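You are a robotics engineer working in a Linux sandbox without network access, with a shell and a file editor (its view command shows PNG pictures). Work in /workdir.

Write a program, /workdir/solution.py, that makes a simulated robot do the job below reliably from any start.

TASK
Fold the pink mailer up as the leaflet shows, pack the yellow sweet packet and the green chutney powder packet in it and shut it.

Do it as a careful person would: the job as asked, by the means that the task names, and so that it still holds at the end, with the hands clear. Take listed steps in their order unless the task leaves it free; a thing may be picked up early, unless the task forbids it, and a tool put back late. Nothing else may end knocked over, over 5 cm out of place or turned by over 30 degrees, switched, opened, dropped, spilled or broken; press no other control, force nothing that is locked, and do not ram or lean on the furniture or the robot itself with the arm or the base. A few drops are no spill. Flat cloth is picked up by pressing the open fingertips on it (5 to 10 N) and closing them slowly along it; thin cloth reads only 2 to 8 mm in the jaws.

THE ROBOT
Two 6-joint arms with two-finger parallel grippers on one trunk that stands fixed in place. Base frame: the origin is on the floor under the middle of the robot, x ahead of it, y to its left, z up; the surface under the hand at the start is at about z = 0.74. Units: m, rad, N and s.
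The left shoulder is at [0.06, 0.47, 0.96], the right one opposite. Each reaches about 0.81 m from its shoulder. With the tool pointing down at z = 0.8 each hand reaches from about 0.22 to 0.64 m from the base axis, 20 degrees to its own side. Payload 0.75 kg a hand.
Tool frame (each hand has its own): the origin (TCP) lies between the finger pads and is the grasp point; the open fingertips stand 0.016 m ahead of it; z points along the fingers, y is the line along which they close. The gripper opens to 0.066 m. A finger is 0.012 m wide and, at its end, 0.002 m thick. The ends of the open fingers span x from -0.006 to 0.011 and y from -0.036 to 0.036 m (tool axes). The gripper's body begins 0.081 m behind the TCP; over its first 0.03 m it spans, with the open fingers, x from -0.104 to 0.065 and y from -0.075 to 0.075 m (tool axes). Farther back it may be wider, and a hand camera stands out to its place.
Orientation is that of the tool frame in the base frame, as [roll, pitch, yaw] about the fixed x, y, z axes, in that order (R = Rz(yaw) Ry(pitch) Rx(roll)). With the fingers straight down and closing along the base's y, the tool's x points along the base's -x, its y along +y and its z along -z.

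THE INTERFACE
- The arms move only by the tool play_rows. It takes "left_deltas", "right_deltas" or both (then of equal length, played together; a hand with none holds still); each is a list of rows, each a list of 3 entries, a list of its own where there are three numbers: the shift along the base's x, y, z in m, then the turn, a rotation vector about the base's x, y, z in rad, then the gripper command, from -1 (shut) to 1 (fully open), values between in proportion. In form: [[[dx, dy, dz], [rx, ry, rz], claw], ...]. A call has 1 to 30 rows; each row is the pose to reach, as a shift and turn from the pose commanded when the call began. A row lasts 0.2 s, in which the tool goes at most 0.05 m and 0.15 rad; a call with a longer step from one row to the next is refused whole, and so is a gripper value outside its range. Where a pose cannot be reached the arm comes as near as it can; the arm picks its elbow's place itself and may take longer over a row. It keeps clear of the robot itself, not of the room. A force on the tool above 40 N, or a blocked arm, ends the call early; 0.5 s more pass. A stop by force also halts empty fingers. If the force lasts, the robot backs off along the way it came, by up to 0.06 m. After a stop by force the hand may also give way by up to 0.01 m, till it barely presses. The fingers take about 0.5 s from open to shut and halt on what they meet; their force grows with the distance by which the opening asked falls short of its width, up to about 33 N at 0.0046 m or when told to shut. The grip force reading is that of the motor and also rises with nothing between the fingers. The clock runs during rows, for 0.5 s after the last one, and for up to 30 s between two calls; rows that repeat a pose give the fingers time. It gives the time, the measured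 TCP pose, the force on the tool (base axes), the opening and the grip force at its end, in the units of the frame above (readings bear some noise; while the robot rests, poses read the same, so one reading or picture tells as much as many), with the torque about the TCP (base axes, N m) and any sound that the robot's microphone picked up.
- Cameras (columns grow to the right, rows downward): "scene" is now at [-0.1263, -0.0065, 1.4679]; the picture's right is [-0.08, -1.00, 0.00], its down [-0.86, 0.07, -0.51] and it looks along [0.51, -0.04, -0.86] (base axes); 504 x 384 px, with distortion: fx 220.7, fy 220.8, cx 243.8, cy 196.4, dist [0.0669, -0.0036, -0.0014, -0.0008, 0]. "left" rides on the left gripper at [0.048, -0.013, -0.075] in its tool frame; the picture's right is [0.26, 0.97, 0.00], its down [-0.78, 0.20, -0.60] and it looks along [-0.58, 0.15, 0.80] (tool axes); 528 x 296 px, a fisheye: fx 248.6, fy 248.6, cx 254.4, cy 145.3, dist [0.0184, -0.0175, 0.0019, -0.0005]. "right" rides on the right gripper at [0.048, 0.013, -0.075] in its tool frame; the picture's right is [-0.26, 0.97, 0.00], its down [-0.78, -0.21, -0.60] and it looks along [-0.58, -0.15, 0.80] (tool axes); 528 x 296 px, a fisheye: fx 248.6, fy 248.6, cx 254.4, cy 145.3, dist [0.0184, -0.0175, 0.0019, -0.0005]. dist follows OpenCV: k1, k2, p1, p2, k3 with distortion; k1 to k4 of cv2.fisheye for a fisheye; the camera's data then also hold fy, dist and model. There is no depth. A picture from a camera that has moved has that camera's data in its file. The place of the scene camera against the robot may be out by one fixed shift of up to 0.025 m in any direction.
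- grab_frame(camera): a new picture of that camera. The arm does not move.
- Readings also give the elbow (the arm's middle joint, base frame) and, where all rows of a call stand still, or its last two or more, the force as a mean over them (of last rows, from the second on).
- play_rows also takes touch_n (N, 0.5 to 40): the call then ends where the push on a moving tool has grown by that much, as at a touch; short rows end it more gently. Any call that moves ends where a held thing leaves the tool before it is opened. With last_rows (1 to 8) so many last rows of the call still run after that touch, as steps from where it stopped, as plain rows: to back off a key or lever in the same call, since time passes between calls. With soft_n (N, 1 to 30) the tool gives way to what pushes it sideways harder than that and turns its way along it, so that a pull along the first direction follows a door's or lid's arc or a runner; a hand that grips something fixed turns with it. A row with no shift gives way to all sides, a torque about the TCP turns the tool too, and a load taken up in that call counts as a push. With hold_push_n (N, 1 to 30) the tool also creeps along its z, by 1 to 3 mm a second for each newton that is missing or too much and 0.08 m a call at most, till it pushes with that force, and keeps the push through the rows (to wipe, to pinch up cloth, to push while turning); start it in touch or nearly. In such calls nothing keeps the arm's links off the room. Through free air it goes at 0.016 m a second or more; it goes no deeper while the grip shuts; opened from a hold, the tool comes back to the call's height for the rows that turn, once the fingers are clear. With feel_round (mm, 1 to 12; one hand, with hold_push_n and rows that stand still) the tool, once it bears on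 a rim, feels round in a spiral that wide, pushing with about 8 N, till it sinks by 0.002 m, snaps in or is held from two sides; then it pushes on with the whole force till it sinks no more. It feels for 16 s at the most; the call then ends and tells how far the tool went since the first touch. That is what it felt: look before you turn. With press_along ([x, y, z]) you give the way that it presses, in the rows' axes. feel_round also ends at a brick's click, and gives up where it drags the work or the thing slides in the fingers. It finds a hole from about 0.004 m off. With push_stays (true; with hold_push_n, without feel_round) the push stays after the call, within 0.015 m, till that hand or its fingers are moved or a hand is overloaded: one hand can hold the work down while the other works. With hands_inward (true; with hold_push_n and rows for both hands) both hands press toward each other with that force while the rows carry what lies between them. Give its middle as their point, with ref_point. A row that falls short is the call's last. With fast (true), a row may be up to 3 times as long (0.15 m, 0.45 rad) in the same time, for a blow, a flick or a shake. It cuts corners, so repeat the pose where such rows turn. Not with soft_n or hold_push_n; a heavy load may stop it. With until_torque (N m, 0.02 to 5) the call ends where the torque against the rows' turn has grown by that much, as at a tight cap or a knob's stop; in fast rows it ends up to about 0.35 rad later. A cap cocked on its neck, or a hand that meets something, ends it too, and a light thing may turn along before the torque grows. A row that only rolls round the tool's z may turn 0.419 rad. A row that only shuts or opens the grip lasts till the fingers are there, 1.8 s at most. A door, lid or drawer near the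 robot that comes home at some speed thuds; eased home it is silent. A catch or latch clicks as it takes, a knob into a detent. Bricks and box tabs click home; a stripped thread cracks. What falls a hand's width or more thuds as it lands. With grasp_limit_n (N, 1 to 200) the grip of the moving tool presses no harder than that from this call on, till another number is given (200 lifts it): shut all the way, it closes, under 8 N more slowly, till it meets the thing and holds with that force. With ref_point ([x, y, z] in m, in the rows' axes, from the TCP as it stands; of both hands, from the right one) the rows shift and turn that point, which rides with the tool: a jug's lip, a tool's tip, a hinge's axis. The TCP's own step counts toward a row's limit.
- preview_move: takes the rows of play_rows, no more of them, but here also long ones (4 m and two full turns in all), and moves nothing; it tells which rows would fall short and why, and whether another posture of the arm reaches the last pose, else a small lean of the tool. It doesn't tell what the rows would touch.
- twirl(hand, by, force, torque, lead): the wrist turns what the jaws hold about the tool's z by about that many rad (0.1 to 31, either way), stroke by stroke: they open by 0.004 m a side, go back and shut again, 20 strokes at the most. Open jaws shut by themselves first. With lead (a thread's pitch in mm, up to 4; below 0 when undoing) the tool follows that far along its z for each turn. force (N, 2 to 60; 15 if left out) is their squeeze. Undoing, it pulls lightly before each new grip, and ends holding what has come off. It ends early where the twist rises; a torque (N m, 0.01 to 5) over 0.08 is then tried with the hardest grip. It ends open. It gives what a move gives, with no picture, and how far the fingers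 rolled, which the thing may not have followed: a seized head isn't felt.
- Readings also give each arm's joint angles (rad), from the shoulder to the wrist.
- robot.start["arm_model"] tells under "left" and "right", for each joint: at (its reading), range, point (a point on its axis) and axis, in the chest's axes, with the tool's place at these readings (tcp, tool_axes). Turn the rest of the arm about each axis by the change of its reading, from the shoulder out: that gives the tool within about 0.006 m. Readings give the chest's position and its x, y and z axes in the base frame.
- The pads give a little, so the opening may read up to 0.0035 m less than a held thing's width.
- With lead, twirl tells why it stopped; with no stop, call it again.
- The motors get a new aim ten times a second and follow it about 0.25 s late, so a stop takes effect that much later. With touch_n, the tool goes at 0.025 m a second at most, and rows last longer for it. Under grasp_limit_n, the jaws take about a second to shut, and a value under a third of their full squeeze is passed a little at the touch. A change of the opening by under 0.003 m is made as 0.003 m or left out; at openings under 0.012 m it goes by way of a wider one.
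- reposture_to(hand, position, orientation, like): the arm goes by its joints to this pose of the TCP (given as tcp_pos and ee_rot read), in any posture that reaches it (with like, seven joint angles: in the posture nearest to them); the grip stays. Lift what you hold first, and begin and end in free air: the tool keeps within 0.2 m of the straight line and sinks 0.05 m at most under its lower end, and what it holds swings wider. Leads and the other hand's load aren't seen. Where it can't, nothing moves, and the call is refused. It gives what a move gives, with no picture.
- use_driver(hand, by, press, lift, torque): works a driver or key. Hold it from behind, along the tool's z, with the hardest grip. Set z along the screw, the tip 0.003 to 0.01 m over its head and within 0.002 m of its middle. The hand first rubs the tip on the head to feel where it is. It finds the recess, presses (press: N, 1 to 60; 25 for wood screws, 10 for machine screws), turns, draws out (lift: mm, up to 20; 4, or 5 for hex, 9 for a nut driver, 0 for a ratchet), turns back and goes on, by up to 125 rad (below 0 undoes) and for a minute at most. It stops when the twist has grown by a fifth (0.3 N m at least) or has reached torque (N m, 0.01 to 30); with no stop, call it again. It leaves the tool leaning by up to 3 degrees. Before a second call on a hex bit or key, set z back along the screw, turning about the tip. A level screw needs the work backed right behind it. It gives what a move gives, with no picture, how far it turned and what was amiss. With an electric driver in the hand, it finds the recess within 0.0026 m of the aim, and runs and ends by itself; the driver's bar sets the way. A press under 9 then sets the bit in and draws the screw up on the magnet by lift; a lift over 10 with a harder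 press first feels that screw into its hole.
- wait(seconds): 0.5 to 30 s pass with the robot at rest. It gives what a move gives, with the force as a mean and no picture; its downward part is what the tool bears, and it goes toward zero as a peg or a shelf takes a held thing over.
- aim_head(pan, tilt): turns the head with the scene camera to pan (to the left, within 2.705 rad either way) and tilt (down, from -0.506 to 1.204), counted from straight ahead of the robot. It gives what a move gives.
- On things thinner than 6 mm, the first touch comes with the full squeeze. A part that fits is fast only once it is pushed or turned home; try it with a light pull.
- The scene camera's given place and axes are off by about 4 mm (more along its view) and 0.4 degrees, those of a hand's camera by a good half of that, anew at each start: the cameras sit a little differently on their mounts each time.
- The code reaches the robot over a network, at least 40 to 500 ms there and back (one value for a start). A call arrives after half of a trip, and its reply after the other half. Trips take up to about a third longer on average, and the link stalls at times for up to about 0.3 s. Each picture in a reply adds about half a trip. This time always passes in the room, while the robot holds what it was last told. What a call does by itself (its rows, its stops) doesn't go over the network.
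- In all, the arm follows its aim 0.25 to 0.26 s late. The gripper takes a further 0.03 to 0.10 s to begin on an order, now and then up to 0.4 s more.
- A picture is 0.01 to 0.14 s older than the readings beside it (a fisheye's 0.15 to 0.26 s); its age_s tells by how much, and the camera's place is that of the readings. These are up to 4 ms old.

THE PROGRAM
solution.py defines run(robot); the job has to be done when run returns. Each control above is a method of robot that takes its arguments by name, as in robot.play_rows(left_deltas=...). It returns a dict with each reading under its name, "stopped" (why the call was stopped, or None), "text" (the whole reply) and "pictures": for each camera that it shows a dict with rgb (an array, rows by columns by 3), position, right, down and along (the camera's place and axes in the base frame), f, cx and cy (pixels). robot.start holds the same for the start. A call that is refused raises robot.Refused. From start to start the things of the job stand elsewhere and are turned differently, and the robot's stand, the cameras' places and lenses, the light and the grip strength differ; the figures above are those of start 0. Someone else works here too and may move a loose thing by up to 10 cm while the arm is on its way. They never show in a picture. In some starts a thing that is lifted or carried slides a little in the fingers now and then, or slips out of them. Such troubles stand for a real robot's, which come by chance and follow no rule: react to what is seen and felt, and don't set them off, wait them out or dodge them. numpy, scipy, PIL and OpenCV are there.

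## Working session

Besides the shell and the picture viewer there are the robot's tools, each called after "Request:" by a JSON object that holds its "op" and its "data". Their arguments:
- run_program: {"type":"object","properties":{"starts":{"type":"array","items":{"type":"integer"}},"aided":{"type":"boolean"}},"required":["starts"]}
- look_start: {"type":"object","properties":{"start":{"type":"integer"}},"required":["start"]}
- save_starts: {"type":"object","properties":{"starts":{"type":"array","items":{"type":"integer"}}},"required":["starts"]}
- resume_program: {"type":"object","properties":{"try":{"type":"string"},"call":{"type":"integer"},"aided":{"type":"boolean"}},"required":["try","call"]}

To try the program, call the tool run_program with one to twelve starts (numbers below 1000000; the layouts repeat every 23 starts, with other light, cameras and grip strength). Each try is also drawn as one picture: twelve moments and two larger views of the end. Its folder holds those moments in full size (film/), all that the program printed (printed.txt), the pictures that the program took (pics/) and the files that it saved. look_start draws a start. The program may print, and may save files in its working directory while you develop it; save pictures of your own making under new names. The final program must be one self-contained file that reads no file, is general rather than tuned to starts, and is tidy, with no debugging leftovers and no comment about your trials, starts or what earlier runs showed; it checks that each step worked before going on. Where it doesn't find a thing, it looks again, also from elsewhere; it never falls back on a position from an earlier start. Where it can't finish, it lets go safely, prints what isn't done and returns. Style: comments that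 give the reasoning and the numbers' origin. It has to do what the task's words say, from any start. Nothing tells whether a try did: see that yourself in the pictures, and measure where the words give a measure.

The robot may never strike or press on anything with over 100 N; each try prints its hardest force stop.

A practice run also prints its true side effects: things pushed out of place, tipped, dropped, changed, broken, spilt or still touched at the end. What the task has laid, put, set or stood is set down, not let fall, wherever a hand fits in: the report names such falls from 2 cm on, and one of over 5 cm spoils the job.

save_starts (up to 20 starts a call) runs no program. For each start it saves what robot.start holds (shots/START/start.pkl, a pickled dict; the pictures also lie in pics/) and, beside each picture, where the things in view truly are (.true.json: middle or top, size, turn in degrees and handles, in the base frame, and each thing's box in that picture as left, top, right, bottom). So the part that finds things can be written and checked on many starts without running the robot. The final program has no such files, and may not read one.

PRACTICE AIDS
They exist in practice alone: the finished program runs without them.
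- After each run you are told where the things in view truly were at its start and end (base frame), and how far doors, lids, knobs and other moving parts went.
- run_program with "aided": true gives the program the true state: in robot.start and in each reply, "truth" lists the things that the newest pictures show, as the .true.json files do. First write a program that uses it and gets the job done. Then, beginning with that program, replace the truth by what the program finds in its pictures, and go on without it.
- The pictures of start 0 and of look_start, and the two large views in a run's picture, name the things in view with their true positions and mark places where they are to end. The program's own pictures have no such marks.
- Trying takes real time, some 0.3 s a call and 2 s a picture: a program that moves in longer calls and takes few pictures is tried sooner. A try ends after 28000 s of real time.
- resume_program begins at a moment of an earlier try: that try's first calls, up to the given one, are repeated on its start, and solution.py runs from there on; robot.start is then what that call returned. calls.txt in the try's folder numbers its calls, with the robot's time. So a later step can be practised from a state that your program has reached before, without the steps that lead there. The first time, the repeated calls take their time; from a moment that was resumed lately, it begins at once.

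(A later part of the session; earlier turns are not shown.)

Request:
{"op": "run_program", "data": {"starts": [44,46,49,51,53,58,62,72,5,9], "aided": true}}

```text
start 44: the program ran to its end; ended at 869 s after 405 calls; force stops 0; side effects: none; picture: runs/078_start44/film.png
truly, at the start (base frame, m): pink mailer middle [0.316, -0.042, 0.741], turned -107.0 degrees; yellow sweet packet middle [0.407, 0.278, 0.751], turned 99.0 degrees; pink mailer inside top [0.32, -0.043, 0.743], turned -107.0 degrees; green chutney powder packet middle [0.38, -0.278, 0.749], turned -154.0 degrees; pink mailer right outer wall middle [0.281, -0.159, 0.741], turned to -0.0 degrees (shut 90.0, open 0.0); pink mailer right back ear middle [0.367, -0.174, 0.741], turned to 0.0 degrees (shut 90.0, open 0.0); pink mailer right wall top middle [0.271, -0.193, 0.741], turned to 0.0 degrees (shut 90.0, open 0.0); pink mailer left inner wall middle [0.371, 0.142, 0.741], turned to 0.0 degrees (shut 90.0, open 0.0); pink mailer left wall top middle [0.361, 0.109, 0.741], turned to 0.0 degrees (shut 90.0, open 0.0); pink mailer left outer wall middle [0.351, 0.075, 0.741], turned to -0.0 degrees (shut 90.0, open 0.0); pink mailer right inner wall middle [0.261, -0.225, 0.741], turned to 0.0 degrees (shut 90.0, open 0.0); pink mailer left front ear middle [0.266, 0.091, 0.741], turned to -0.0 degrees (shut 90.0, open 0.0); pink mailer back wall middle [0.401, -0.067, 0.741], turned to -0.0 degrees (shut 90.0, open 0.0); pink mailer right front ear middle [0.201, -0.125, 0.741], turned to -0.0 degrees (shut 90.0, open 0.0); pink mailer right lid wing middle [0.454, -0.19, 0.741], turned to 0.0 degrees (shut 90.0, open 0.0); pink mailer left back ear middle [0.432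, 0.041, 0.741], turned to 0.0 degrees (shut 90.0, open 0.0)
truly, at the end (base frame, m): pink mailer middle [0.412, -0.008, 0.741], turned -91.0 degrees; yellow sweet packet middle [0.596, 0.276, 0.751], turned 0.0 degrees; pink mailer inside top [0.416, -0.008, 0.743], turned -91.0 degrees; green chutney powder packet middle [0.595, -0.304, 0.749], turned 0.0 degrees; pink mailer left lid wing middle [0.468, 0.093, 0.86], turned to 9.6 degrees (shut 90.0, open 0.0); pink mailer right lid wing middle [0.468, -0.112, 0.86], turned to 1.4 degrees (shut 90.0, open 0.0); pink mailer left wall top middle [0.414, 0.08, 0.804], turned to 91.5 degrees (shut 90.0, open 0.0); pink mailer right wall top middle [0.411, -0.096, 0.805], turned to 85.8 degrees (shut 90.0, open 0.0); pink mailer left outer wall middle [0.414, 0.083, 0.773], turned to 89.6 degrees (shut 90.0, open 0.0); pink mailer right outer wall middle [0.41, -0.099, 0.773], turned to 89.6 degrees (shut 90.0, open 0.0); pink mailer left front ear middle [0.382, 0.08, 0.772], turned to 89.5 degrees (shut 90.0, open 0.0); pink mailer left inner wall middle [0.414, 0.076, 0.773], turned to 87.9 degrees (shut 90.0, open 0.0); pink mailer right inner wall middle [0.411, -0.092, 0.774], turned to 93.5 degrees (shut 90.0, open 0.0); pink mailer right front ear middle [0.379, -0.095, 0.772], turned to 89.5 degrees (shut 90.0, open 0.0); pink mailer tuck flap middle [0.471, -0.009, 0.942], turned to 0.0 degrees (shut 90.0, open 0.0); pink mailer lid middle [0.47, -0.009, 0.859], turned to 0.1 degrees (shut 90.0, open 0.0)
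truly, parts that move: pink mailer right outer wall turns from 90 (shut) to 0 (open) degrees: -0 at the start, -0.1 to 90.9 on the way, 89.6 at the end; pink mailer right back ear turns from 90 (shut) to 0 (open) degrees: 0 at the start, -53.4 to 149.2 on the way, 89.5 at the end; pink mailer right wall top turns from 90 (shut) to 0 (open) degrees: 0 at the start, 0 to 99.5 on the way, 85.8 at the end; pink mailer left inner wall turns from 90 (shut) to 0 (open) degrees: 0 at the start, -1.6 to 107.8 on the way, 87.9 at the end; pink mailer left wall top turns from 90 (shut) to 0 (open) degrees: 0 at the start, 0 to 100 on the way, 91.5 at the end; pink mailer left outer wall turns from 90 (shut) to 0 (open) degrees: -0 at the start, -0.1 to 91.1 on the way, 89.6 at the end; pink mailer right inner wall turns from 90 (shut) to 0 (open) degrees: 0 at the start, 0 to 105.6 on the way, 93.5 at the end; pink mailer left front ear turns from 90 (shut) to 0 (open) degrees: -0 at the start, -50.6 to 153.7 on the way, 89.5 at the end
Trying to make room: the green packet is not in the jaws.
Trying to roll the sides in: an inner wall is caught.
paused at 13 405

start 46: the program ran to its end; ended at 926 s after 391 calls; force stops 0; side effects: none; picture: runs/078_start46/film.png
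truly, at the start (base frame, m): pink mailer middle [0.264, 0.007, 0.741], turned -75.0 degrees; yellow sweet packet middle [0.51, 0.197, 0.751], turned 143.0 degrees; pink mailer inside top [0.268, 0.008, 0.743], turned -75.0 degrees; green chutney powder packet middle [0.473, -0.266, 0.749], turned -167.0 degrees; pink mailer right inner wall middle [0.314, -0.178, 0.741], turned to 0.0 degrees (shut 90.0, open 0.0); pink mailer right wall top middle [0.305, -0.145, 0.741], turned to 0.0 degrees (shut 90.0, open 0.0); pink mailer right outer wall middle [0.296, -0.111, 0.741], turned to -0.0 degrees (shut 90.0, open 0.0); pink mailer right back ear middle [0.377, -0.079, 0.741], turned to 0.0 degrees (shut 90.0, open 0.0); pink mailer right front ear middle [0.21, -0.124, 0.741], turned to -0.0 degrees (shut 90.0, open 0.0); pink mailer left outer wall middle [0.232, 0.126, 0.741], turned to -0.0 degrees (shut 90.0, open 0.0); pink mailer left back ear middle [0.318, 0.138, 0.741], turned to 0.0 degrees (shut 90.0, open 0.0); pink mailer left wall top middle [0.223, 0.159, 0.741], turned to 0.0 degrees (shut 90.0, open 0.0); pink mailer left inner wall middle [0.214, 0.192, 0.741], turned to 0.0 degrees (shut 90.0, open 0.0); pink mailer back wall middle [0.349, 0.03, 0.741], turned to -0.0 degrees (shut 90.0, open 0.0); pink mailer right lid wing middle [0.46, -0.046, 0.741], turned to 0.0 degrees (shut 90.0, open 0.0); pink mailer left front ear middle [0.151, 0.093, 0.741], turned to -0.0 degrees (shut 90.0, open 0.0)
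truly, at the end (base frame, m): pink mailer middle [0.404, 0.004, 0.741], turned -89.0 degrees; yellow sweet packet middle [0.595, 0.264, 0.751], turned -180.0 degrees; pink mailer inside top [0.408, 0.004, 0.743], turned -89.0 degrees; green chutney powder packet middle [0.594, -0.287, 0.749], turned -179.0 degrees; pink mailer right lid wing middle [0.464, -0.097, 0.86], turned to 0.1 degrees (shut 90.0, open 0.0); pink mailer left lid wing middle [0.455, 0.108, 0.86], turned to 8.9 degrees (shut 90.0, open 0.0); pink mailer right wall top middle [0.406, -0.084, 0.805], turned to 89.6 degrees (shut 90.0, open 0.0); pink mailer left wall top middle [0.402, 0.092, 0.805], turned to 89.3 degrees (shut 90.0, open 0.0); pink mailer right outer wall middle [0.406, -0.087, 0.773], turned to 89.6 degrees (shut 90.0, open 0.0); pink mailer left outer wall middle [0.402, 0.095, 0.773], turned to 89.6 degrees (shut 90.0, open 0.0); pink mailer right inner wall middle [0.406, -0.08, 0.774], turned to 89.8 degrees (shut 90.0, open 0.0); pink mailer left inner wall middle [0.402, 0.088, 0.774], turned to 90.0 degrees (shut 90.0, open 0.0); pink mailer tuck flap middle [0.462, 0.005, 0.942], turned to 0.0 degrees (shut 90.0, open 0.0); pink mailer lid middle [0.462, 0.005, 0.859], turned to 0.1 degrees (shut 90.0, open 0.0); pink mailer front wall middle [0.348, 0.002, 0.773], turned to 90.2 degrees (shut 90.0, open 0.0); pink mailer back wall middle [0.461, 0.005, 0.773], turned to 89.4 degrees (shut 90.0, open 0.0)
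truly, parts that move: pink mailer right inner wall turns from 90 (shut) to 0 (open) degrees: 0 at the start, 0 to 107.7 on the way, 89.8 at the end; pink mailer right wall top turns from 90 (shut) to 0 (open) degrees: 0 at the start, -0.1 to 99.9 on the way, 89.6 at the end; pink mailer right outer wall turns from 90 (shut) to 0 (open) degrees: -0 at the start, -0.1 to 91 on the way, 89.6 at the end; pink mailer right back ear turns from 90 (shut) to 0 (open) degrees: 0 at the start, -53.8 to 149.7 on the way, 89.5 at the end; pink mailer right front ear turns from 90 (shut) to 0 (open) degrees: -0 at the start, -56.4 to 154.9 on the way, 89.5 at the end; pink mailer left outer wall turns from 90 (shut) to 0 (open) degrees: -0 at the start, -0.1 to 90.9 on the way, 89.6 at the end; pink mailer left back ear turns from 90 (shut) to 0 (open) degrees: 0 at the start, -51.5 to 150.3 on the way, 89.5 at the end; pink mailer left wall top turns from 90 (shut) to 0 (open) degrees: 0 at the start, 0 to 99.6 on the way, 89.3 at the end
Trying to raise the left side: the side has not stayed up.
paused at 13 391

start 49: the program ran to its end; ended at 787 s after 341 calls; force stops 0; side effects: none; picture: runs/078_start49/film.png
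truly, at the start (base frame, m): pink mailer middle [0.334, -0.015, 0.741], turned -90.0 degrees; yellow sweet packet middle [0.421, 0.313, 0.751], turned 158.0 degrees; pink mailer inside top [0.338, -0.015, 0.743], turned -90.0 degrees; green chutney powder packet middle [0.551, -0.204, 0.749], turned -39.0 degrees; pink mailer left wall top middle [0.334, 0.143, 0.741], turned to 0.0 degrees (shut 90.0, open 0.0); pink mailer left outer wall middle [0.334, 0.108, 0.741], turned to -0.0 degrees (shut 90.0, open 0.0); pink mailer left inner wall middle [0.334, 0.177, 0.741], turned to 0.0 degrees (shut 90.0, open 0.0); pink mailer left front ear middle [0.248, 0.098, 0.741], turned to -0.0 degrees (shut 90.0, open 0.0); pink mailer right front ear middle [0.248, -0.127, 0.741], turned to -0.0 degrees (shut 90.0, open 0.0); pink mailer left back ear middle [0.421, 0.098, 0.741], turned to 0.0 degrees (shut 90.0, open 0.0); pink mailer right outer wall middle [0.334, -0.137, 0.741], turned to -0.0 degrees (shut 90.0, open 0.0); pink mailer front wall middle [0.247, -0.015, 0.741], turned to 0.0 degrees (shut 90.0, open 0.0); pink mailer right wall top middle [0.334, -0.172, 0.741], turned to 0.0 degrees (shut 90.0, open 0.0); pink mailer right inner wall middle [0.334, -0.206, 0.741], turned to 0.0 degrees (shut 90.0, open 0.0); pink mailer right back ear middle [0.421, -0.127, 0.741], turned to 0.0 degrees (shut 90.0, open 0.0); pink mailer back wall middle [0.423, -0.015, 0.741], turned to -0.0 degrees (shut 90.0, open 0.0)
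truly, at the end (base frame, m): pink mailer middle [0.383, 0.001, 0.741], turned -88.0 degrees; yellow sweet packet middle [0.585, 0.313, 0.751], turned -180.0 degrees; pink mailer inside top [0.387, 0.001, 0.743], turned -88.0 degrees; green chutney powder packet middle [0.586, -0.267, 0.749], turned 0.0 degrees; pink mailer left lid wing middle [0.433, 0.105, 0.86], turned to 9.3 degrees (shut 90.0, open 0.0); pink mailer right lid wing middle [0.445, -0.099, 0.86], turned to 1.4 degrees (shut 90.0, open 0.0); pink mailer left wall top middle [0.379, 0.088, 0.805], turned to 90.1 degrees (shut 90.0, open 0.0); pink mailer right wall top middle [0.387, -0.087, 0.805], turned to 88.1 degrees (shut 90.0, open 0.0); pink mailer left outer wall middle [0.379, 0.092, 0.773], turned to 89.6 degrees (shut 90.0, open 0.0); pink mailer right outer wall middle [0.387, -0.09, 0.773], turned to 89.6 degrees (shut 90.0, open 0.0); pink mailer left inner wall middle [0.38, 0.085, 0.774], turned to 89.3 degrees (shut 90.0, open 0.0); pink mailer left front ear middle [0.348, 0.087, 0.772], turned to 89.5 degrees (shut 90.0, open 0.0); pink mailer right inner wall middle [0.387, -0.083, 0.774], turned to 91.3 degrees (shut 90.0, open 0.0); pink mailer right front ear middle [0.355, -0.088, 0.772], turned to 89.5 degrees (shut 90.0, open 0.0); pink mailer tuck flap middle [0.442, 0.003, 0.942], turned to 0.0 degrees (shut 90.0, open 0.0); pink mailer lid middle [0.441, 0.003, 0.859], turned to -0.0 degrees (shut 90.0, open 0.0)
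truly, parts that move: pink mailer left wall top turns from 90 (shut) to 0 (open) degrees: 0 at the start, 0 to 98.7 on the way, 90.1 at the end; pink mailer left outer wall turns from 90 (shut) to 0 (open) degrees: -0 at the start, -0 to 91 on the way, 89.6 at the end; pink mailer left inner wall turns from 90 (shut) to 0 (open) degrees: 0 at the start, -1.6 to 107.1 on the way, 89.3 at the end; pink mailer left front ear turns from 90 (shut) to 0 (open) degrees: -0 at the start, -57.7 to 152.4 on the way, 89.5 at the end; pink mailer right front ear turns from 90 (shut) to 0 (open) degrees: -0 at the start, -57.7 to 152.5 on the way, 89.5 at the end; pink mailer left back ear turns from 90 (shut) to 0 (open) degrees: 0 at the start, -51.1 to 154.5 on the way, 89.5 at the end; pink mailer right outer wall turns from 90 (shut) to 0 (open) degrees: -0 at the start, -0.1 to 91 on the way, 89.6 at the end; pink mailer front wall turns from 90 (shut) to 0 (open) degrees: 0 at the start, 0 to 154.9 on the way, 89.3 at the end
paused at 13 341

start 51: the program ran to its end; ended at 841 s after 369 calls; force stops 0; side effects: none; picture: runs/078_start51/film.png
truly, at the start (base frame, m): pink mailer middle [0.316, 0.008, 0.741], turned -90.0 degrees; yellow sweet packet middle [0.488, 0.173, 0.751], turned 1.0 degrees; pink mailer inside top [0.32, 0.008, 0.743], turned -90.0 degrees; green chutney powder packet middle [0.511, -0.198, 0.749], turned 23.0 degrees; pink mailer right outer wall middle [0.316, -0.114, 0.741], turned to -0.0 degrees (shut 90.0, open 0.0); pink mailer right wall top middle [0.316, -0.149, 0.741], turned to 0.0 degrees (shut 90.0, open 0.0); pink mailer right back ear middle [0.403, -0.104, 0.741], turned to 0.0 degrees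 (shut 90.0, open 0.0); pink mailer right inner wall middle [0.316, -0.183, 0.741], turned to 0.0 degrees (shut 90.0, open 0.0); pink mailer right front ear middle [0.229, -0.104, 0.741], turned to -0.0 degrees (shut 90.0, open 0.0); pink mailer back wall middle [0.404, 0.008, 0.741], turned to -0.0 degrees (shut 90.0, open 0.0); pink mailer right lid wing middle [0.491, -0.095, 0.741], turned to 0.0 degrees (shut 90.0, open 0.0); pink mailer left outer wall middle [0.316, 0.131, 0.741], turned to -0.0 degrees (shut 90.0, open 0.0); pink mailer front wall middle [0.228, 0.008, 0.741], turned to 0.0 degrees (shut 90.0, open 0.0); pink mailer left wall top middle [0.316, 0.166, 0.741], turned to 0.0 degrees (shut 90.0, open 0.0); pink mailer left inner wall middle [0.316, 0.2, 0.741], turned to 0.0 degrees (shut 90.0, open 0.0); pink mailer left back ear middle [0.403, 0.121, 0.741], turned to 0.0 degrees (shut 90.0, open 0.0)
truly, at the end (base frame, m): pink mailer middle [0.399, -0.001, 0.741], turned -92.0 degrees; yellow sweet packet middle [0.593, 0.256, 0.751], turned 0.0 degrees; pink mailer inside top [0.403, -0.001, 0.743], turned -92.0 degrees; green chutney powder packet middle [0.596, -0.323, 0.749], turned 0.0 degrees; pink mailer left lid wing middle [0.455, 0.1, 0.86], turned to 11.5 degrees (shut 90.0, open 0.0); pink mailer right lid wing middle [0.453, -0.105, 0.86], turned to 1.4 degrees (shut 90.0, open 0.0); pink mailer right wall top middle [0.396, -0.088, 0.805], turned to 88.1 degrees (shut 90.0, open 0.0); pink mailer left wall top middle [0.401, 0.087, 0.805], turned to 90.0 degrees (shut 90.0, open 0.0); pink mailer right outer wall middle [0.396, -0.092, 0.773], turned to 89.6 degrees (shut 90.0, open 0.0); pink mailer left outer wall middle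 [0.401, 0.09, 0.773], turned to 89.6 degrees (shut 90.0, open 0.0); pink mailer right inner wall middle [0.396, -0.084, 0.774], turned to 91.2 degrees (shut 90.0, open 0.0); pink mailer right front ear middle [0.365, -0.087, 0.772], turned to 89.5 degrees (shut 90.0, open 0.0); pink mailer left inner wall middle [0.401, 0.083, 0.774], turned to 89.4 degrees (shut 90.0, open 0.0); pink mailer left front ear middle [0.37, 0.088, 0.772], turned to 89.5 degrees (shut 90.0, open 0.0); pink mailer tuck flap middle [0.458, -0.002, 0.942], turned to 0.0 degrees (shut 90.0, open 0.0); pink mailer lid middle [0.457, -0.002, 0.859], turned to -0.2 degrees (shut 90.0, open 0.0)
truly, parts that move: pink mailer right outer wall turns from 90 (shut) to 0 (open) degrees: -0 at the start, -3.7 to 90.9 on the way, 89.6 at the end; pink mailer right wall top turns from 90 (shut) to 0 (open) degrees: 0 at the start, 0 to 99.5 on the way, 88.1 at the end; pink mailer right back ear turns from 90 (shut) to 0 (open) degrees: 0 at the start, -53.6 to 148.9 on the way, 89.5 at the end; pink mailer right inner wall turns from 90 (shut) to 0 (open) degrees: 0 at the start, -0.2 to 107.4 on the way, 91.2 at the end; pink mailer right front ear turns from 90 (shut) to 0 (open) degrees: -0 at the start, -52.6 to 155.9 on the way, 89.5 at the end; pink mailer back wall turns from 90 (shut) to 0 (open) degrees: -0 at the start, -0 to 154.7 on the way, 89.3 at the end; pink mailer right lid wing turns from 90 (shut) to 0 (open) degrees: 0 at the start, 0 to 3 on the way, 1.4 at the end; pink mailer left outer wall turns from 90 (shut) to 0 (open) degrees: -0 at the start, -0 to 90.9 on the way, 89.6 at the end
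Trying to raise the left side: the side has not stayed up.
paused at 13 369

start 53: the program ran to its end; ended at 841 s after 367 calls; force stops 0; side effects: none; picture: runs/078_start53/film.png
truly, at the start (base frame, m): pink mailer middle [0.377, -0.113, 0.741], turned -96.0 degrees; yellow sweet packet middle [0.333, 0.194, 0.751], turned 15.0 degrees; pink mailer inside top [0.381, -0.114, 0.743], turned -96.0 degrees; green chutney powder packet middle [0.47, -0.326, 0.749], turned -63.0 degrees; pink mailer left outer wall middle [0.389, 0.009, 0.741], turned to -0.0 degrees (shut 90.0, open 0.0); pink mailer left wall top middle [0.393, 0.043, 0.741], turned to 0.0 degrees (shut 90.0, open 0.0); pink mailer left front ear middle [0.302, 0.007, 0.741], turned to -0.0 degrees (shut 90.0, open 0.0); pink mailer left inner wall middle [0.396, 0.078, 0.741], turned to 0.0 degrees (shut 90.0, open 0.0); pink mailer right back ear middle [0.453, -0.233, 0.741], turned to 0.0 degrees (shut 90.0, open 0.0); pink mailer right wall top middle [0.362, -0.27, 0.741], turned to 0.0 degrees (shut 90.0, open 0.0); pink mailer right inner wall middle [0.359, -0.304, 0.741], turned to 0.0 degrees (shut 90.0, open 0.0); pink mailer right outer wall middle [0.366, -0.235, 0.741], turned to -0.0 degrees (shut 90.0, open 0.0); pink mailer right lid wing middle [0.542, -0.232, 0.741], turned to 0.0 degrees (shut 90.0, open 0.0); pink mailer left back ear middle [0.475, -0.01, 0.741], turned to 0.0 degrees (shut 90.0, open 0.0); pink mailer front wall middle [0.29, -0.105, 0.741], turned to 0.0 degrees (shut 90.0, open 0.0); pink mailer back wall middle [0.465, -0.122, 0.741], turned to -0.0 degrees (shut 90.0, open 0.0)
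truly, at the end (base frame, m): pink mailer middle [0.398, -0.009, 0.741], turned -89.0 degrees; yellow sweet packet middle [0.591, 0.206, 0.751], turned 180.0 degrees; pink mailer inside top [0.402, -0.008, 0.743], turned -89.0 degrees; green chutney powder packet middle [0.589, -0.325, 0.749], turned -180.0 degrees; pink mailer right lid wing middle [0.457, -0.111, 0.86], turned to 1.4 degrees (shut 90.0, open 0.0); pink mailer left lid wing middle [0.45, 0.094, 0.86], turned to 12.1 degrees (shut 90.0, open 0.0); pink mailer right wall top middle [0.399, -0.096, 0.805], turned to 90.4 degrees (shut 90.0, open 0.0); pink mailer left wall top middle [0.397, 0.079, 0.804], turned to 91.6 degrees (shut 90.0, open 0.0); pink mailer right outer wall middle [0.399, -0.1, 0.773], turned to 89.6 degrees (shut 90.0, open 0.0); pink mailer left outer wall middle [0.397, 0.083, 0.773], turned to 89.6 degrees (shut 90.0, open 0.0); pink mailer right inner wall middle [0.399, -0.092, 0.773], turned to 88.9 degrees (shut 90.0, open 0.0); pink mailer right front ear middle [0.367, -0.096, 0.772], turned to 89.5 degrees (shut 90.0, open 0.0); pink mailer left front ear middle [0.365, 0.079, 0.772], turned to 89.5 degrees (shut 90.0, open 0.0); pink mailer left inner wall middle [0.397, 0.075, 0.773], turned to 87.7 degrees (shut 90.0, open 0.0); pink mailer tuck flap middle [0.457, -0.008, 0.942], turned to 0.0 degrees (shut 90.0, open 0.0); pink mailer lid middle [0.456, -0.008, 0.859], turned to -0.2 degrees (shut 90.0, open 0.0)
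truly, parts that move: pink mailer left outer wall turns from 90 (shut) to 0 (open) degrees: -0 at the start, -0 to 90.9 on the way, 89.6 at the end; pink mailer left wall top turns from 90 (shut) to 0 (open) degrees: 0 at the start, 0 to 99.5 on the way, 91.6 at the end; pink mailer left front ear turns from 90 (shut) to 0 (open) degrees: -0 at the start, -68.6 to 150 on the way, 89.5 at the end; pink mailer left inner wall turns from 90 (shut) to 0 (open) degrees: 0 at the start, -1.6 to 105.4 on the way, 87.7 at the end; pink mailer right back ear turns from 90 (shut) to 0 (open) degrees: 0 at the start, -53.4 to 146.3 on the way, 89.5 at the end; pink mailer right wall top turns from 90 (shut) to 0 (open) degrees: 0 at the start, 0 to 98.4 on the way, 90.4 at the end; pink mailer right inner wall turns from 90 (shut) to 0 (open) degrees: 0 at the start, 0 to 106.3 on the way, 88.9 at the end; pink mailer right outer wall turns from 90 (shut) to 0 (open) degrees: -0 at the start, -0.1 to 90.9 on the way, 89.6 at the end
paused at 13 367

start 58: the program ran to its end; ended at 914 s after 375 calls; force stops 0; side effects: none; picture: runs/078_start58/film.png
truly, at the start (base frame, m): pink mailer middle [0.305, 0.051, 0.741], turned -93.0 degrees; yellow sweet packet middle [0.401, 0.285, 0.751], turned -81.0 degrees; pink mailer inside top [0.309, 0.051, 0.743], turned -93.0 degrees; green chutney powder packet middle [0.438, -0.18, 0.749], turned 158.0 degrees; pink mailer right outer wall middle [0.299, -0.071, 0.741], turned to -0.0 degrees (shut 90.0, open 0.0); pink mailer right wall top middle [0.297, -0.106, 0.741], turned to 0.0 degrees (shut 90.0, open 0.0); pink mailer right back ear middle [0.386, -0.065, 0.741], turned to 0.0 degrees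 (shut 90.0, open 0.0); pink mailer right inner wall middle [0.296, -0.14, 0.741], turned to 0.0 degrees (shut 90.0, open 0.0); pink mailer left wall top middle [0.312, 0.208, 0.741], turned to 0.0 degrees (shut 90.0, open 0.0); pink mailer left inner wall middle [0.314, 0.242, 0.741], turned to 0.0 degrees (shut 90.0, open 0.0); pink mailer left outer wall middle [0.311, 0.173, 0.741], turned to -0.0 degrees (shut 90.0, open 0.0); pink mailer left back ear middle [0.397, 0.159, 0.741], turned to 0.0 degrees (shut 90.0, open 0.0); pink mailer right front ear middle [0.213, -0.057, 0.741], turned to -0.0 degrees (shut 90.0, open 0.0); pink mailer right lid wing middle [0.475, -0.06, 0.741], turned to 0.0 degrees (shut 90.0, open 0.0); pink mailer back wall middle [0.393, 0.047, 0.741], turned to -0.0 degrees (shut 90.0, open 0.0); pink mailer left front ear middle [0.224, 0.167, 0.741], turned to -0.0 degrees (shut 90.0, open 0.0)
truly, at the end (base frame, m): pink mailer middle [0.387, 0.003, 0.741], turned -89.0 degrees; yellow sweet packet middle [0.586, 0.312, 0.751], turned 179.0 degrees; pink mailer inside top [0.391, 0.003, 0.743], turned -89.0 degrees; green chutney powder packet middle [0.585, -0.234, 0.749], turned -180.0 degrees; pink mailer right lid wing middle [0.446, -0.099, 0.86], turned to 0.1 degrees (shut 90.0, open 0.0); pink mailer left lid wing middle [0.439, 0.106, 0.86], turned to 9.4 degrees (shut 90.0, open 0.0); pink mailer right wall top middle [0.388, -0.084, 0.805], turned to 89.4 degrees (shut 90.0, open 0.0); pink mailer left wall top middle [0.385, 0.091, 0.805], turned to 89.9 degrees (shut 90.0, open 0.0); pink mailer left outer wall middle [0.385, 0.094, 0.773], turned to 89.6 degrees (shut 90.0, open 0.0); pink mailer right outer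 wall middle [0.388, -0.088, 0.773], turned to 89.6 degrees (shut 90.0, open 0.0); pink mailer left front ear middle [0.353, 0.09, 0.772], turned to 89.5 degrees (shut 90.0, open 0.0); pink mailer right inner wall middle [0.388, -0.081, 0.774], turned to 90.0 degrees (shut 90.0, open 0.0); pink mailer left inner wall middle [0.385, 0.087, 0.774], turned to 89.5 degrees (shut 90.0, open 0.0); pink mailer right front ear middle [0.356, -0.085, 0.772], turned to 89.5 degrees (shut 90.0, open 0.0); pink mailer tuck flap middle [0.446, 0.004, 0.942], turned to 0.0 degrees (shut 90.0, open 0.0); pink mailer lid middle [0.445, 0.004, 0.859], turned to -0.1 degrees (shut 90.0, open 0.0)
truly, parts that move: pink mailer right outer wall turns from 90 (shut) to 0 (open) degrees: -0 at the start, -0.1 to 91 on the way, 89.6 at the end; pink mailer right wall top turns from 90 (shut) to 0 (open) degrees: 0 at the start, -0.1 to 99.5 on the way, 89.4 at the end; pink mailer right back ear turns from 90 (shut) to 0 (open) degrees: 0 at the start, -53.2 to 149.7 on the way, 89.5 at the end; pink mailer right inner wall turns from 90 (shut) to 0 (open) degrees: 0 at the start, 0 to 105.8 on the way, 90 at the end; pink mailer left wall top turns from 90 (shut) to 0 (open) degrees: 0 at the start, 0 to 98.8 on the way, 89.9 at the end; pink mailer left inner wall turns from 90 (shut) to 0 (open) degrees: 0 at the start, -1.6 to 105.8 on the way, 89.5 at the end; pink mailer left outer wall turns from 90 (shut) to 0 (open) degrees: -0 at the start, -0.1 to 90.9 on the way, 89.6 at the end; pink mailer left back ear turns from 90 (shut) to 0 (open) degrees: 0 at the start, -51.7 to 153.2 on the way, 89.5 at the end
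paused at 13 375

start 62: the program ran to its end; ended at 815 s after 371 calls; force stops 0; side effects: none; picture: runs/078_start62/film.png
truly, at the start (base frame, m): pink mailer middle [0.362, -0.042, 0.741], turned -84.0 degrees; yellow sweet packet middle [0.5, 0.2, 0.751], turned -108.0 degrees; pink mailer inside top [0.366, -0.041, 0.743], turned -84.0 degrees; green chutney powder packet middle [0.564, -0.233, 0.749], turned 87.0 degrees; pink mailer left wall top middle [0.345, 0.115, 0.741], turned to 0.0 degrees (shut 90.0, open 0.0); pink mailer left inner wall middle [0.341, 0.149, 0.741], turned to 0.0 degrees (shut 90.0, open 0.0); pink mailer right front ear middle [0.289, -0.163, 0.741], turned to -0.0 degrees (shut 90.0, open 0.0); pink mailer left outer wall middle [0.349, 0.08, 0.741], turned to -0.0 degrees (shut 90.0, open 0.0); pink mailer right outer wall middle [0.376, -0.163, 0.741], turned to -0.0 degrees (shut 90.0, open 0.0); pink mailer right wall top middle [0.38, -0.198, 0.741], turned to 0.0 degrees (shut 90.0, open 0.0); pink mailer left front ear middle [0.264, 0.06, 0.741], turned to -0.0 degrees (shut 90.0, open 0.0); pink mailer right inner wall middle [0.384, -0.232, 0.741], turned to 0.0 degrees (shut 90.0, open 0.0); pink mailer front wall middle [0.275, -0.051, 0.741], turned to 0.0 degrees (shut 90.0, open 0.0); pink mailer left back ear middle [0.436, 0.08, 0.741], turned to 0.0 degrees (shut 90.0, open 0.0); pink mailer right back ear middle [0.461, -0.144, 0.741], turned to 0.0 degrees (shut 90.0, open 0.0); pink mailer back wall middle [0.45, -0.032, 0.741], turned to -0.0 degrees (shut 90.0, open 0.0)
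truly, at the end (base frame, m): pink mailer middle [0.405, 0.001, 0.741], turned -89.0 degrees; yellow sweet packet middle [0.596, 0.26, 0.751], turned 0.0 degrees; pink mailer inside top [0.409, 0.001, 0.743], turned -89.0 degrees; green chutney powder packet middle [0.597, -0.283, 0.749], turned 0.0 degrees; pink mailer left lid wing middle [0.457, 0.104, 0.86], turned to 9.3 degrees (shut 90.0, open 0.0); pink mailer right lid wing middle [0.465, -0.101, 0.86], turned to 0.1 degrees (shut 90.0, open 0.0); pink mailer left wall top middle [0.403, 0.088, 0.804], turned to 91.2 degrees (shut 90.0, open 0.0); pink mailer right wall top middle [0.407, -0.087, 0.805], turned to 89.0 degrees (shut 90.0, open 0.0); pink mailer left outer wall middle [0.403, 0.092, 0.773], turned to 89.6 degrees (shut 90.0, open 0.0); pink mailer right outer wall middle [0.407, -0.09, 0.773], turned to 89.6 degrees (shut 90.0, open 0.0); pink mailer left inner wall middle [0.403, 0.084, 0.773], turned to 88.1 degrees (shut 90.0, open 0.0); pink mailer left front ear middle [0.372, 0.087, 0.772], turned to 89.5 degrees (shut 90.0, open 0.0); pink mailer right front ear middle [0.375, -0.088, 0.772], turned to 89.5 degrees (shut 90.0, open 0.0); pink mailer right inner wall middle [0.407, -0.083, 0.774], turned to 90.3 degrees (shut 90.0, open 0.0); pink mailer tuck flap middle [0.464, 0.002, 0.942], turned to 0.0 degrees (shut 90.0, open 0.0); pink mailer lid middle [0.463, 0.002, 0.859], turned to -0.0 degrees (shut 90.0, open 0.0)
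truly, parts that move: pink mailer left wall top turns from 90 (shut) to 0 (open) degrees: 0 at the start, -1.3 to 98.7 on the way, 91.2 at the end; pink mailer left inner wall turns from 90 (shut) to 0 (open) degrees: 0 at the start, -0.1 to 105.8 on the way, 88.1 at the end; pink mailer right front ear turns from 90 (shut) to 0 (open) degrees: -0 at the start, -57.9 to 155.5 on the way, 89.5 at the end; pink mailer left outer wall turns from 90 (shut) to 0 (open) degrees: -0 at the start, -0 to 91 on the way, 89.6 at the end; pink mailer right outer wall turns from 90 (shut) to 0 (open) degrees: -0 at the start, -0.1 to 91 on the way, 89.6 at the end; pink mailer right wall top turns from 90 (shut) to 0 (open) degrees: 0 at the start, 0 to 100 on the way, 89 at the end; pink mailer left front ear turns from 90 (shut) to 0 (open) degrees: -0 at the start, -57.9 to 153.1 on the way, 89.5 at the end; pink mailer right inner wall turns from 90 (shut) to 0 (open) degrees: 0 at the start, 0 to 107 on the way, 90.3 at the end
Trying to raise the left side: the side has not stayed up.
paused at 13 371

start 72: the program ran to its end; ended at 763 s after 343 calls; force stops 0; side effects: none; picture: runs/078_start72/film.png
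truly, at the start (base frame, m): pink mailer middle [0.334, -0.015, 0.741], turned -90.0 degrees; yellow sweet packet middle [0.421, 0.313, 0.751], turned 158.0 degrees; pink mailer inside top [0.338, -0.015, 0.743], turned -90.0 degrees; green chutney powder packet middle [0.551, -0.204, 0.749], turned -39.0 degrees; pink mailer right wall top middle [0.334, -0.172, 0.741], turned to 0.0 degrees (shut 90.0, open 0.0); pink mailer right inner wall middle [0.334, -0.206, 0.741], turned to 0.0 degrees (shut 90.0, open 0.0); pink mailer right outer wall middle [0.334, -0.137, 0.741], turned to -0.0 degrees (shut 90.0, open 0.0); pink mailer right back ear middle [0.421, -0.127, 0.741], turned to 0.0 degrees (shut 90.0, open 0.0); pink mailer right front ear middle [0.248, -0.127, 0.741], turned to -0.0 degrees (shut 90.0, open 0.0); pink mailer right lid wing middle [0.509, -0.118, 0.741], turned to 0.0 degrees (shut 90.0, open 0.0); pink mailer back wall middle [0.423, -0.015, 0.741], turned to -0.0 degrees (shut 90.0, open 0.0); pink mailer left wall top middle [0.334, 0.143, 0.741], turned to 0.0 degrees (shut 90.0, open 0.0); pink mailer left inner wall middle [0.334, 0.177, 0.741], turned to 0.0 degrees (shut 90.0, open 0.0); pink mailer left outer wall middle [0.334, 0.108, 0.741], turned to -0.0 degrees (shut 90.0, open 0.0); pink mailer front wall middle [0.247, -0.015, 0.741], turned to 0.0 degrees (shut 90.0, open 0.0); pink mailer lid middle [0.509, -0.015, 0.741], turned to -0.0 degrees (shut 90.0, open 0.0)
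truly, at the end (base frame, m): pink mailer middle [0.391, 0.003, 0.741], turned -88.0 degrees; yellow sweet packet middle [0.586, 0.319, 0.751], turned 180.0 degrees; pink mailer inside top [0.395, 0.003, 0.743], turned -88.0 degrees; green chutney powder packet middle [0.59, -0.267, 0.749], turned 0.0 degrees; pink mailer left lid wing middle [0.443, 0.107, 0.86], turned to 7.2 degrees (shut 90.0, open 0.0); pink mailer right lid wing middle [0.452, -0.098, 0.86], turned to 0.1 degrees (shut 90.0, open 0.0); pink mailer left wall top middle [0.389, 0.091, 0.804], turned to 90.7 degrees (shut 90.0, open 0.0); pink mailer right wall top middle [0.394, -0.085, 0.805], turned to 88.9 degrees (shut 90.0, open 0.0); pink mailer left outer wall middle [0.389, 0.094, 0.773], turned to 89.6 degrees (shut 90.0, open 0.0); pink mailer right outer wall middle [0.394, -0.088, 0.773], turned to 89.6 degrees (shut 90.0, open 0.0); pink mailer left inner wall middle [0.389, 0.087, 0.773], turned to 88.7 degrees (shut 90.0, open 0.0); pink mailer left front ear middle [0.357, 0.09, 0.772], turned to 89.5 degrees (shut 90.0, open 0.0); pink mailer right inner wall middle [0.394, -0.081, 0.774], turned to 90.5 degrees (shut 90.0, open 0.0); pink mailer right front ear middle [0.362, -0.086, 0.772], turned to 89.5 degrees (shut 90.0, open 0.0); pink mailer tuck flap middle [0.45, 0.005, 0.942], turned to 0.0 degrees (shut 90.0, open 0.0); pink mailer lid middle [0.449, 0.005, 0.859], turned to 0.2 degrees (shut 90.0, open 0.0)
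truly, parts that move: pink mailer right wall top turns from 90 (shut) to 0 (open) degrees: 0 at the start, 0 to 98.5 on the way, 88.9 at the end; pink mailer right inner wall turns from 90 (shut) to 0 (open) degrees: 0 at the start, 0 to 104.8 on the way, 90.5 at the end; pink mailer right outer wall turns from 90 (shut) to 0 (open) degrees: -0 at the start, -0.1 to 91 on the way, 89.6 at the end; pink mailer right back ear turns from 90 (shut) to 0 (open) degrees: 0 at the start, -53 to 152.7 on the way, 89.5 at the end; pink mailer right front ear turns from 90 (shut) to 0 (open) degrees: -0 at the start, -56.6 to 155.4 on the way, 89.5 at the end; pink mailer right lid wing turns from 90 (shut) to 0 (open) degrees: 0 at the start, 0 to 0.1 on the way, 0.1 at the end; pink mailer back wall turns from 90 (shut) to 0 (open) degrees: -0 at the start, -0 to 154.5 on the way, 89.3 at the end; pink mailer left wall top turns from 90 (shut) to 0 (open) degrees: 0 at the start, 0 to 99.8 on the way, 90.7 at the end
paused at 13 343

start 5: the program ran to its end; ended at 354 s after 198 calls; force stops 0; side effects: none; picture: runs/078_start5/film.png
truly, at the start (base frame, m): pink mailer middle [0.316, 0.008, 0.741], turned -90.0 degrees; yellow sweet packet middle [0.488, 0.173, 0.751], turned 1.0 degrees; pink mailer inside top [0.32, 0.008, 0.743], turned -90.0 degrees; green chutney powder packet middle [0.511, -0.198, 0.749], turned 23.0 degrees; pink mailer right inner wall middle [0.316, -0.183, 0.741], turned to 0.0 degrees (shut 90.0, open 0.0); pink mailer right wall top middle [0.316, -0.149, 0.741], turned to 0.0 degrees (shut 90.0, open 0.0); pink mailer right back ear middle [0.403, -0.104, 0.741], turned to 0.0 degrees (shut 90.0,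 open 0.0); pink mailer right outer wall middle [0.316, -0.114, 0.741], turned to -0.0 degrees (shut 90.0, open 0.0); pink mailer right lid wing middle [0.491, -0.095, 0.741], turned to 0.0 degrees (shut 90.0, open 0.0); pink mailer right front ear middle [0.229, -0.104, 0.741], turned to -0.0 degrees (shut 90.0, open 0.0); pink mailer back wall middle [0.404, 0.008, 0.741], turned to -0.0 degrees (shut 90.0, open 0.0); pink mailer lid middle [0.491, 0.008, 0.741], turned to -0.0 degrees (shut 90.0, open 0.0); pink mailer left front ear middle [0.23, 0.121, 0.741], turned to -0.0 degrees (shut 90.0, open 0.0); pink mailer left outer wall middle [0.316, 0.131, 0.741], turned to -0.0 degrees (shut 90.0, open 0.0); pink mailer left wall top middle [0.316, 0.166, 0.741], turned to 0.0 degrees (shut 90.0, open 0.0); pink mailer front wall middle [0.228, 0.008, 0.741], turned to 0.0 degrees (shut 90.0, open 0.0)
truly, at the end (base frame, m): pink mailer middle [0.329, 0.007, 0.742], turned -92.0 degrees; yellow sweet packet middle [0.593, 0.256, 0.751], turned 0.0 degrees; pink mailer inside top [0.333, 0.007, 0.743], turned -92.0 degrees; green chutney powder packet middle [0.59, -0.323, 0.749], turned 1.0 degrees; pink mailer left inner wall middle [0.336, 0.199, 0.742], turned to -0.0 degrees (shut 90.0, open 0.0); pink mailer right inner wall middle [0.323, -0.184, 0.742], turned to -0.0 degrees (shut 90.0, open 0.0); pink mailer left wall top middle [0.335, 0.165, 0.742], turned to 0.3 degrees (shut 90.0, open 0.0); pink mailer right wall top middle [0.324, -0.15, 0.742], turned to 0.2 degrees (shut 90.0, open 0.0); pink mailer left outer wall middle [0.333, 0.13, 0.742], turned to 0.0 degrees (shut 90.0, open 0.0); pink mailer right outer wall middle [0.325, -0.115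, 0.742], turned to 0.0 degrees (shut 90.0, open 0.0); pink mailer left front ear middle [0.247, 0.123, 0.742], turned to 0.0 degrees (shut 90.0, open 0.0); pink mailer right front ear middle [0.239, -0.102, 0.742], turned to 0.0 degrees (shut 90.0, open 0.0); pink mailer right back ear middle [0.412, -0.108, 0.742], turned to 0.0 degrees (shut 90.0, open 0.0); pink mailer left back ear middle [0.42, 0.117, 0.742], turned to 0.0 degrees (shut 90.0, open 0.0); pink mailer left lid wing middle [0.507, 0.095, 0.76], turned to 51.2 degrees (shut 90.0, open 0.0); pink mailer right lid wing middle [0.501, -0.101, 0.742], turned to 0.2 degrees (shut 90.0, open 0.0)
truly, parts that move: pink mailer right inner wall turns from 90 (shut) to 0 (open) degrees: 0 at the start, 0 to 0 on the way, -0 at the end; pink mailer right wall top turns from 90 (shut) to 0 (open) degrees: 0 at the start, 0 to 0.2 on the way, 0.2 at the end; pink mailer right back ear turns from 90 (shut) to 0 (open) degrees: 0 at the start, 0 to 0 on the way, 0 at the end; pink mailer right outer wall turns from 90 (shut) to 0 (open) degrees: -0 at the start, -0 to -0 on the way, 0 at the end; pink mailer right lid wing turns from 90 (shut) to 0 (open) degrees: 0 at the start, 0 to 0.2 on the way, 0.2 at the end; pink mailer right front ear turns from 90 (shut) to 0 (open) degrees: -0 at the start, -0 to -0 on the way, 0 at the end; pink mailer back wall turns from 90 (shut) to 0 (open) degrees: -0 at the start, -0 to 10 on the way, 0.2 at the end; pink mailer lid turns from 90 (shut) to 0 (open) degrees: -0 at the start, -0.2 to 5.4 on the way, 2.6 at the end
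Trying to lift the lid: the lid has not stayed up.
Trying to lift the lid: the lid has not stayed up.
Trying to lift the lid: the lid has not stayed up.
Trying to lift the lid: the lid has not stayed up.
Trying to lift the lid: the lid has not stayed up.
FAILED 3 lift the lid gave up

start 9: the program ran to its end; ended at 890 s after 376 calls; force stops 0; side effects: none; picture: runs/078_start9/film.png
truly, at the start (base frame, m): pink mailer middle [0.254, 0.083, 0.741], turned -98.0 degrees; yellow sweet packet middle [0.389, 0.328, 0.751], turned 18.0 degrees; pink mailer inside top [0.258, 0.083, 0.743], turned -98.0 degrees; green chutney powder packet middle [0.392, -0.147, 0.749], turned 76.0 degrees; pink mailer left inner wall middle [0.282, 0.273, 0.741], turned to 0.0 degrees (shut 90.0, open 0.0); pink mailer right back ear middle [0.323, -0.041, 0.741], turned to 0.0 degrees (shut 90.0, open 0.0); pink mailer right outer wall middle [0.236, -0.038, 0.741], turned to -0.0 degrees (shut 90.0, open 0.0); pink mailer left wall top middle [0.277, 0.239, 0.741], turned to 0.0 degrees (shut 90.0, open 0.0); pink mailer left back ear middle [0.356, 0.182, 0.741], turned to 0.0 degrees (shut 90.0, open 0.0); pink mailer right wall top middle [0.231, -0.072, 0.741], turned to 0.0 degrees (shut 90.0, open 0.0); pink mailer back wall middle [0.341, 0.07, 0.741], turned to -0.0 degrees (shut 90.0, open 0.0); pink mailer left lid wing middle [0.442, 0.159, 0.741], turned to 0.0 degrees (shut 90.0, open 0.0); pink mailer right inner wall middle [0.226, -0.106, 0.741], turned to 0.0 degrees (shut 90.0, open 0.0); pink mailer left outer wall middle [0.272, 0.205, 0.741], turned to -0.0 degrees (shut 90.0, open 0.0); pink mailer right lid wing middle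 [0.412, -0.044, 0.741], turned to 0.0 degrees (shut 90.0, open 0.0); pink mailer right front ear middle [0.152, -0.015, 0.741], turned to -0.0 degrees (shut 90.0, open 0.0)
truly, at the end (base frame, m): pink mailer middle [0.397, 0.017, 0.741], turned -91.0 degrees; yellow sweet packet middle [0.595, 0.373, 0.751], turned -180.0 degrees; pink mailer inside top [0.401, 0.017, 0.743], turned -91.0 degrees; green chutney powder packet middle [0.59, -0.22, 0.749], turned -180.0 degrees; pink mailer right lid wing middle [0.453, -0.087, 0.86], turned to 0.1 degrees (shut 90.0, open 0.0); pink mailer left lid wing middle [0.453, 0.118, 0.86], turned to 10.5 degrees (shut 90.0, open 0.0); pink mailer right wall top middle [0.395, -0.071, 0.805], turned to 88.8 degrees (shut 90.0, open 0.0); pink mailer left wall top middle [0.399, 0.104, 0.805], turned to 89.5 degrees (shut 90.0, open 0.0); pink mailer right outer wall middle [0.395, -0.074, 0.773], turned to 89.6 degrees (shut 90.0, open 0.0); pink mailer right inner wall middle [0.395, -0.068, 0.774], turned to 91.6 degrees (shut 90.0, open 0.0); pink mailer right front ear middle [0.363, -0.07, 0.772], turned to 89.5 degrees (shut 90.0, open 0.0); pink mailer left outer wall middle [0.399, 0.108, 0.773], turned to 89.6 degrees (shut 90.0, open 0.0); pink mailer left front ear middle [0.367, 0.105, 0.772], turned to 89.5 degrees (shut 90.0, open 0.0); pink mailer left inner wall middle [0.399, 0.101, 0.774], turned to 89.9 degrees (shut 90.0, open 0.0); pink mailer lid middle [0.455, 0.016, 0.859], turned to -0.1 degrees (shut 90.0, open 0.0); pink mailer tuck flap middle [0.456, 0.015, 0.942], turned to 0.0 degrees (shut 90.0, open 0.0)
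truly, parts that move: pink mailer left inner wall turns from 90 (shut) to 0 (open) degrees: 0 at the start, 0 to 106.9 on the way, 89.9 at the end; pink mailer right back ear turns from 90 (shut) to 0 (open) degrees: 0 at the start, -52.9 to 149 on the way, 89.5 at the end; pink mailer right outer wall turns from 90 (shut) to 0 (open) degrees: -0 at the start, -0.1 to 91.1 on the way, 89.6 at the end; pink mailer left wall top turns from 90 (shut) to 0 (open) degrees: 0 at the start, -0.1 to 99.5 on the way, 89.5 at the end; pink mailer left back ear turns from 90 (shut) to 0 (open) degrees: 0 at the start, -51.1 to 149.1 on the way, 89.5 at the end; pink mailer right wall top turns from 90 (shut) to 0 (open) degrees: 0 at the start, 0 to 99.5 on the way, 88.8 at the end; pink mailer back wall turns from 90 (shut) to 0 (open) degrees: -0 at the start, -0 to 154.4 on the way, 89.3 at the end; pink mailer left lid wing turns from 90 (shut) to 0 (open) degrees: 0 at the start, 0 to 34.7 on the way, 10.5 at the end
Trying to make room: the green packet has moved.
paused at 13 376
```

```bash
cd /workdir && grep -n -A32 '== 3' runs/078_start5/log.txt | cut -c1-150; echo; grep -A20 '== 3' runs/078_start51/log.txt | cut -c1-150 | sed -n 5,17p
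```

```text
47:== 3 lift the lid @86 t=122
48-87 lift_lid:4 L(180,108,79) e(0,0,0) F5 g66 R(168,-44,69) e(-2,1,-1) F6 g0 M=(331,4,-0) Y=(593,259,0,11,0) G=(594,-320,1,9,0)
49-88 hold:2 R(169,-42,16) e(-1,3,2) F3 g0 
50-89 hold:3 R(169,-43,3) e(-1,2,1) F17 g0 M=(330,4,-0)
51-90 LOOK (330.9,3.5,-0.3) err(0.4,-0.8,-0.1)  mis 0/4499 0.1s 
52-91 scoop:8 L(180,107,21) e(0,1,-2) F3 g66 R(169,-42,3) e(-1,2,1) F17 g0 
53-92 scoop:10 L(180,107,9) e(0,1,4) F11 g66 R(169,-42,3) e(-1,2,1) F17 g0 
54-93 scoop:16 L(181,109,7) e(1,1,2) F6 g50 R(169,-42,2) e(-1,2,0) F23 g0 
55-94 scoop:19 L(180,95,44) e(0,-4,9) F10 g50 R(169,-42,2) e(-2,2,0) F22 g0 lw=43
56-95 scoop:22 L(179,106,31) e(-1,0,-0) F4 g49 R(169,-42,2) e(-1,2,0) F18 g0 lw=18
57-96 lift_lid:8 L(178,129,37) e(0,0,-0) F1 g66 R(-18,-20,31) e(-3,0,1) F5 g0 M=(326,1,-1)
58-97 hold:2 R(-16,-19,20) e(-1,1,6) F1 g0 
59-98 hold:3 R(-18,-22,4) e(-3,-2,2) F29 g0 M=(326,2,-1)
60-99 LOOK (327.2,1.2,-1.1) err(0.7,-1.0,-0.4)  mis 0/4021 0.1s 
61-100 lift_lid:11 L(161,85,71) e(13,17,-5) F6 g66 R(-14,-19,4) e(-3,-2,2) F29 g0 bw=10 l=5 lw=49
62-101 lift_lid:14 L(33,60,92) e(0,0,-0) F3 g66 R(-14,-19,4) e(-3,-1,2) F28 g0 bw=0 lw=46
63-102 wait 7 
64-103 lift_lid:16 L(139,160,101) e(0,0,1) F3 g66 R(-14,-19,4) e(-3,-1,2) F27 g0 M=(327,2,-1)
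65-104 lift_lid:17 R(-12,-18,53) e(-1,0,1) F2 g0 M=(327,3,-1)
66-105 inspect:3 L(-9,215,150) e(1,0,0) F2 g66 R(-10,-215,150) e(0,0,0) F4 g66 
67-109 LOOK (327.9,2.5,-1.3) err(0.4,-0.7,0.1) bw-1 l2/5 f-1 lw45 rw1 lbe-0 rbe-0 mis 25/24906 21/27118 0/4667 1.8s 
68-PRINT Trying to lift the lid: the lid has not stayed up.
69-110 relax:5 L(-11,214,150) e(0,0,0) F2 g66 R(-10,-216,150) e(0,0,0) F1 g66 
70-111 step_aside:3 L(-38,396,249) e(-1,-1,-1) F2 g66 R(-19,-403,250) e(0,0,-0) F2 g66 
71-113 inspect:3 L(-10,215,151) e(0,0,1) F2 g66 R(-9,-215,151) e(1,0,1) F2 g66 
72-117 LOOK (327.6,2.7,-1.3) err(0.1,-0.5,0.1) bw-1 l2/5 f-2 lw48 rw0 lbe0 rbe0 mis 17/24813 18/27319 0/4672 0.2s 
73-118 lift_lid:8 L(178,128,37) e(0,-1,0) F2 g66 R(-16,-21,31) e(-1,-1,1) F5 g0 l=0
74-119 hold:2 R(-14,-18,17) e(1,2,3) F2 g0 
75-120 hold:3 R(-15,-20,4) e(0,0,2) F25 g0 
76-121 LOOK (327.7,2.4,-1.2) err(0.2,-0.8,0.1) bw-2 l5/0 f-5/0 lw47 rw3/0 lbe3 rbe1 mis 0/4025 0.1s 
77-122 lift_lid:11 L(157,75,75) e(9,7,-1) F4 g66 R(-15,-20,4) e(0,0,2) F28 g0 bw=5 l=3 lw=87
78-123 lift_lid:14 L(34,60,92) e(1,0,-0) F3 g66 R(-15,-19,4) e(0,0,2) F28 g0 bw=0 lw=49
79-124 wait 7 

90 LOOK (328.7,0.6,-0.2) err(-0.4,-0.0,-0.1)  mis 0/8389 0.1s 
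91 scoop:8 L(179,107,19) e(-1,1,-3) F2 g66 R(170,-45,2) e(-1,0,-0) F17 g0 
92 scoop:10 L(178,107,8) e(-2,2,3) F11 g66 R(170,-45,1) e(-1,0,-1) F17 g0 
93 scoop:16 L(179,108,7) e(-1,0,2) F9 g51 R(170,-45,2) e(-1,0,-0) F22 g0 
94 scoop:19 L(179,97,39) e(-1,-2,4) F10 g51 R(170,-45,1) e(-1,0,-1) F19 g0 lw=38
95 scoop:22 L(179,104,31) e(-1,-2,-0) F6 g49 R(170,-45,1) e(-1,0,-1) F21 g0 lw=15
96 lift_lid:8 L(178,128,37) e(0,-1,0) F1 g66 R(-17,-19,30) e(-2,1,0) F4 g0 M=(325,-1,-1)
97 hold:2 R(-16,-17,21) e(-1,3,7) F2 g0 
98 hold:3 R(-17,-19,3) e(-2,1,1) F23 g0 M=(326,0,-1)
99 LOOK (325.5,0.1,-1.2) err(-0.6,0.5,-0.4)  mis 8/7263 0.1s 
100 lift_lid:11 L(158,81,72) e(10,13,-3) F4 g66 R(-14,-19,3) e(-2,1,1) F26 g0 bw=15 lw=25 l=8
101 lift_lid:14 L(41,64,94) e(8,4,3) F5 g66 R(-14,-19,3) e(-2,1,1) F25 g0 bw=80 lw=16 l=6
102 wait 7 l=5
```

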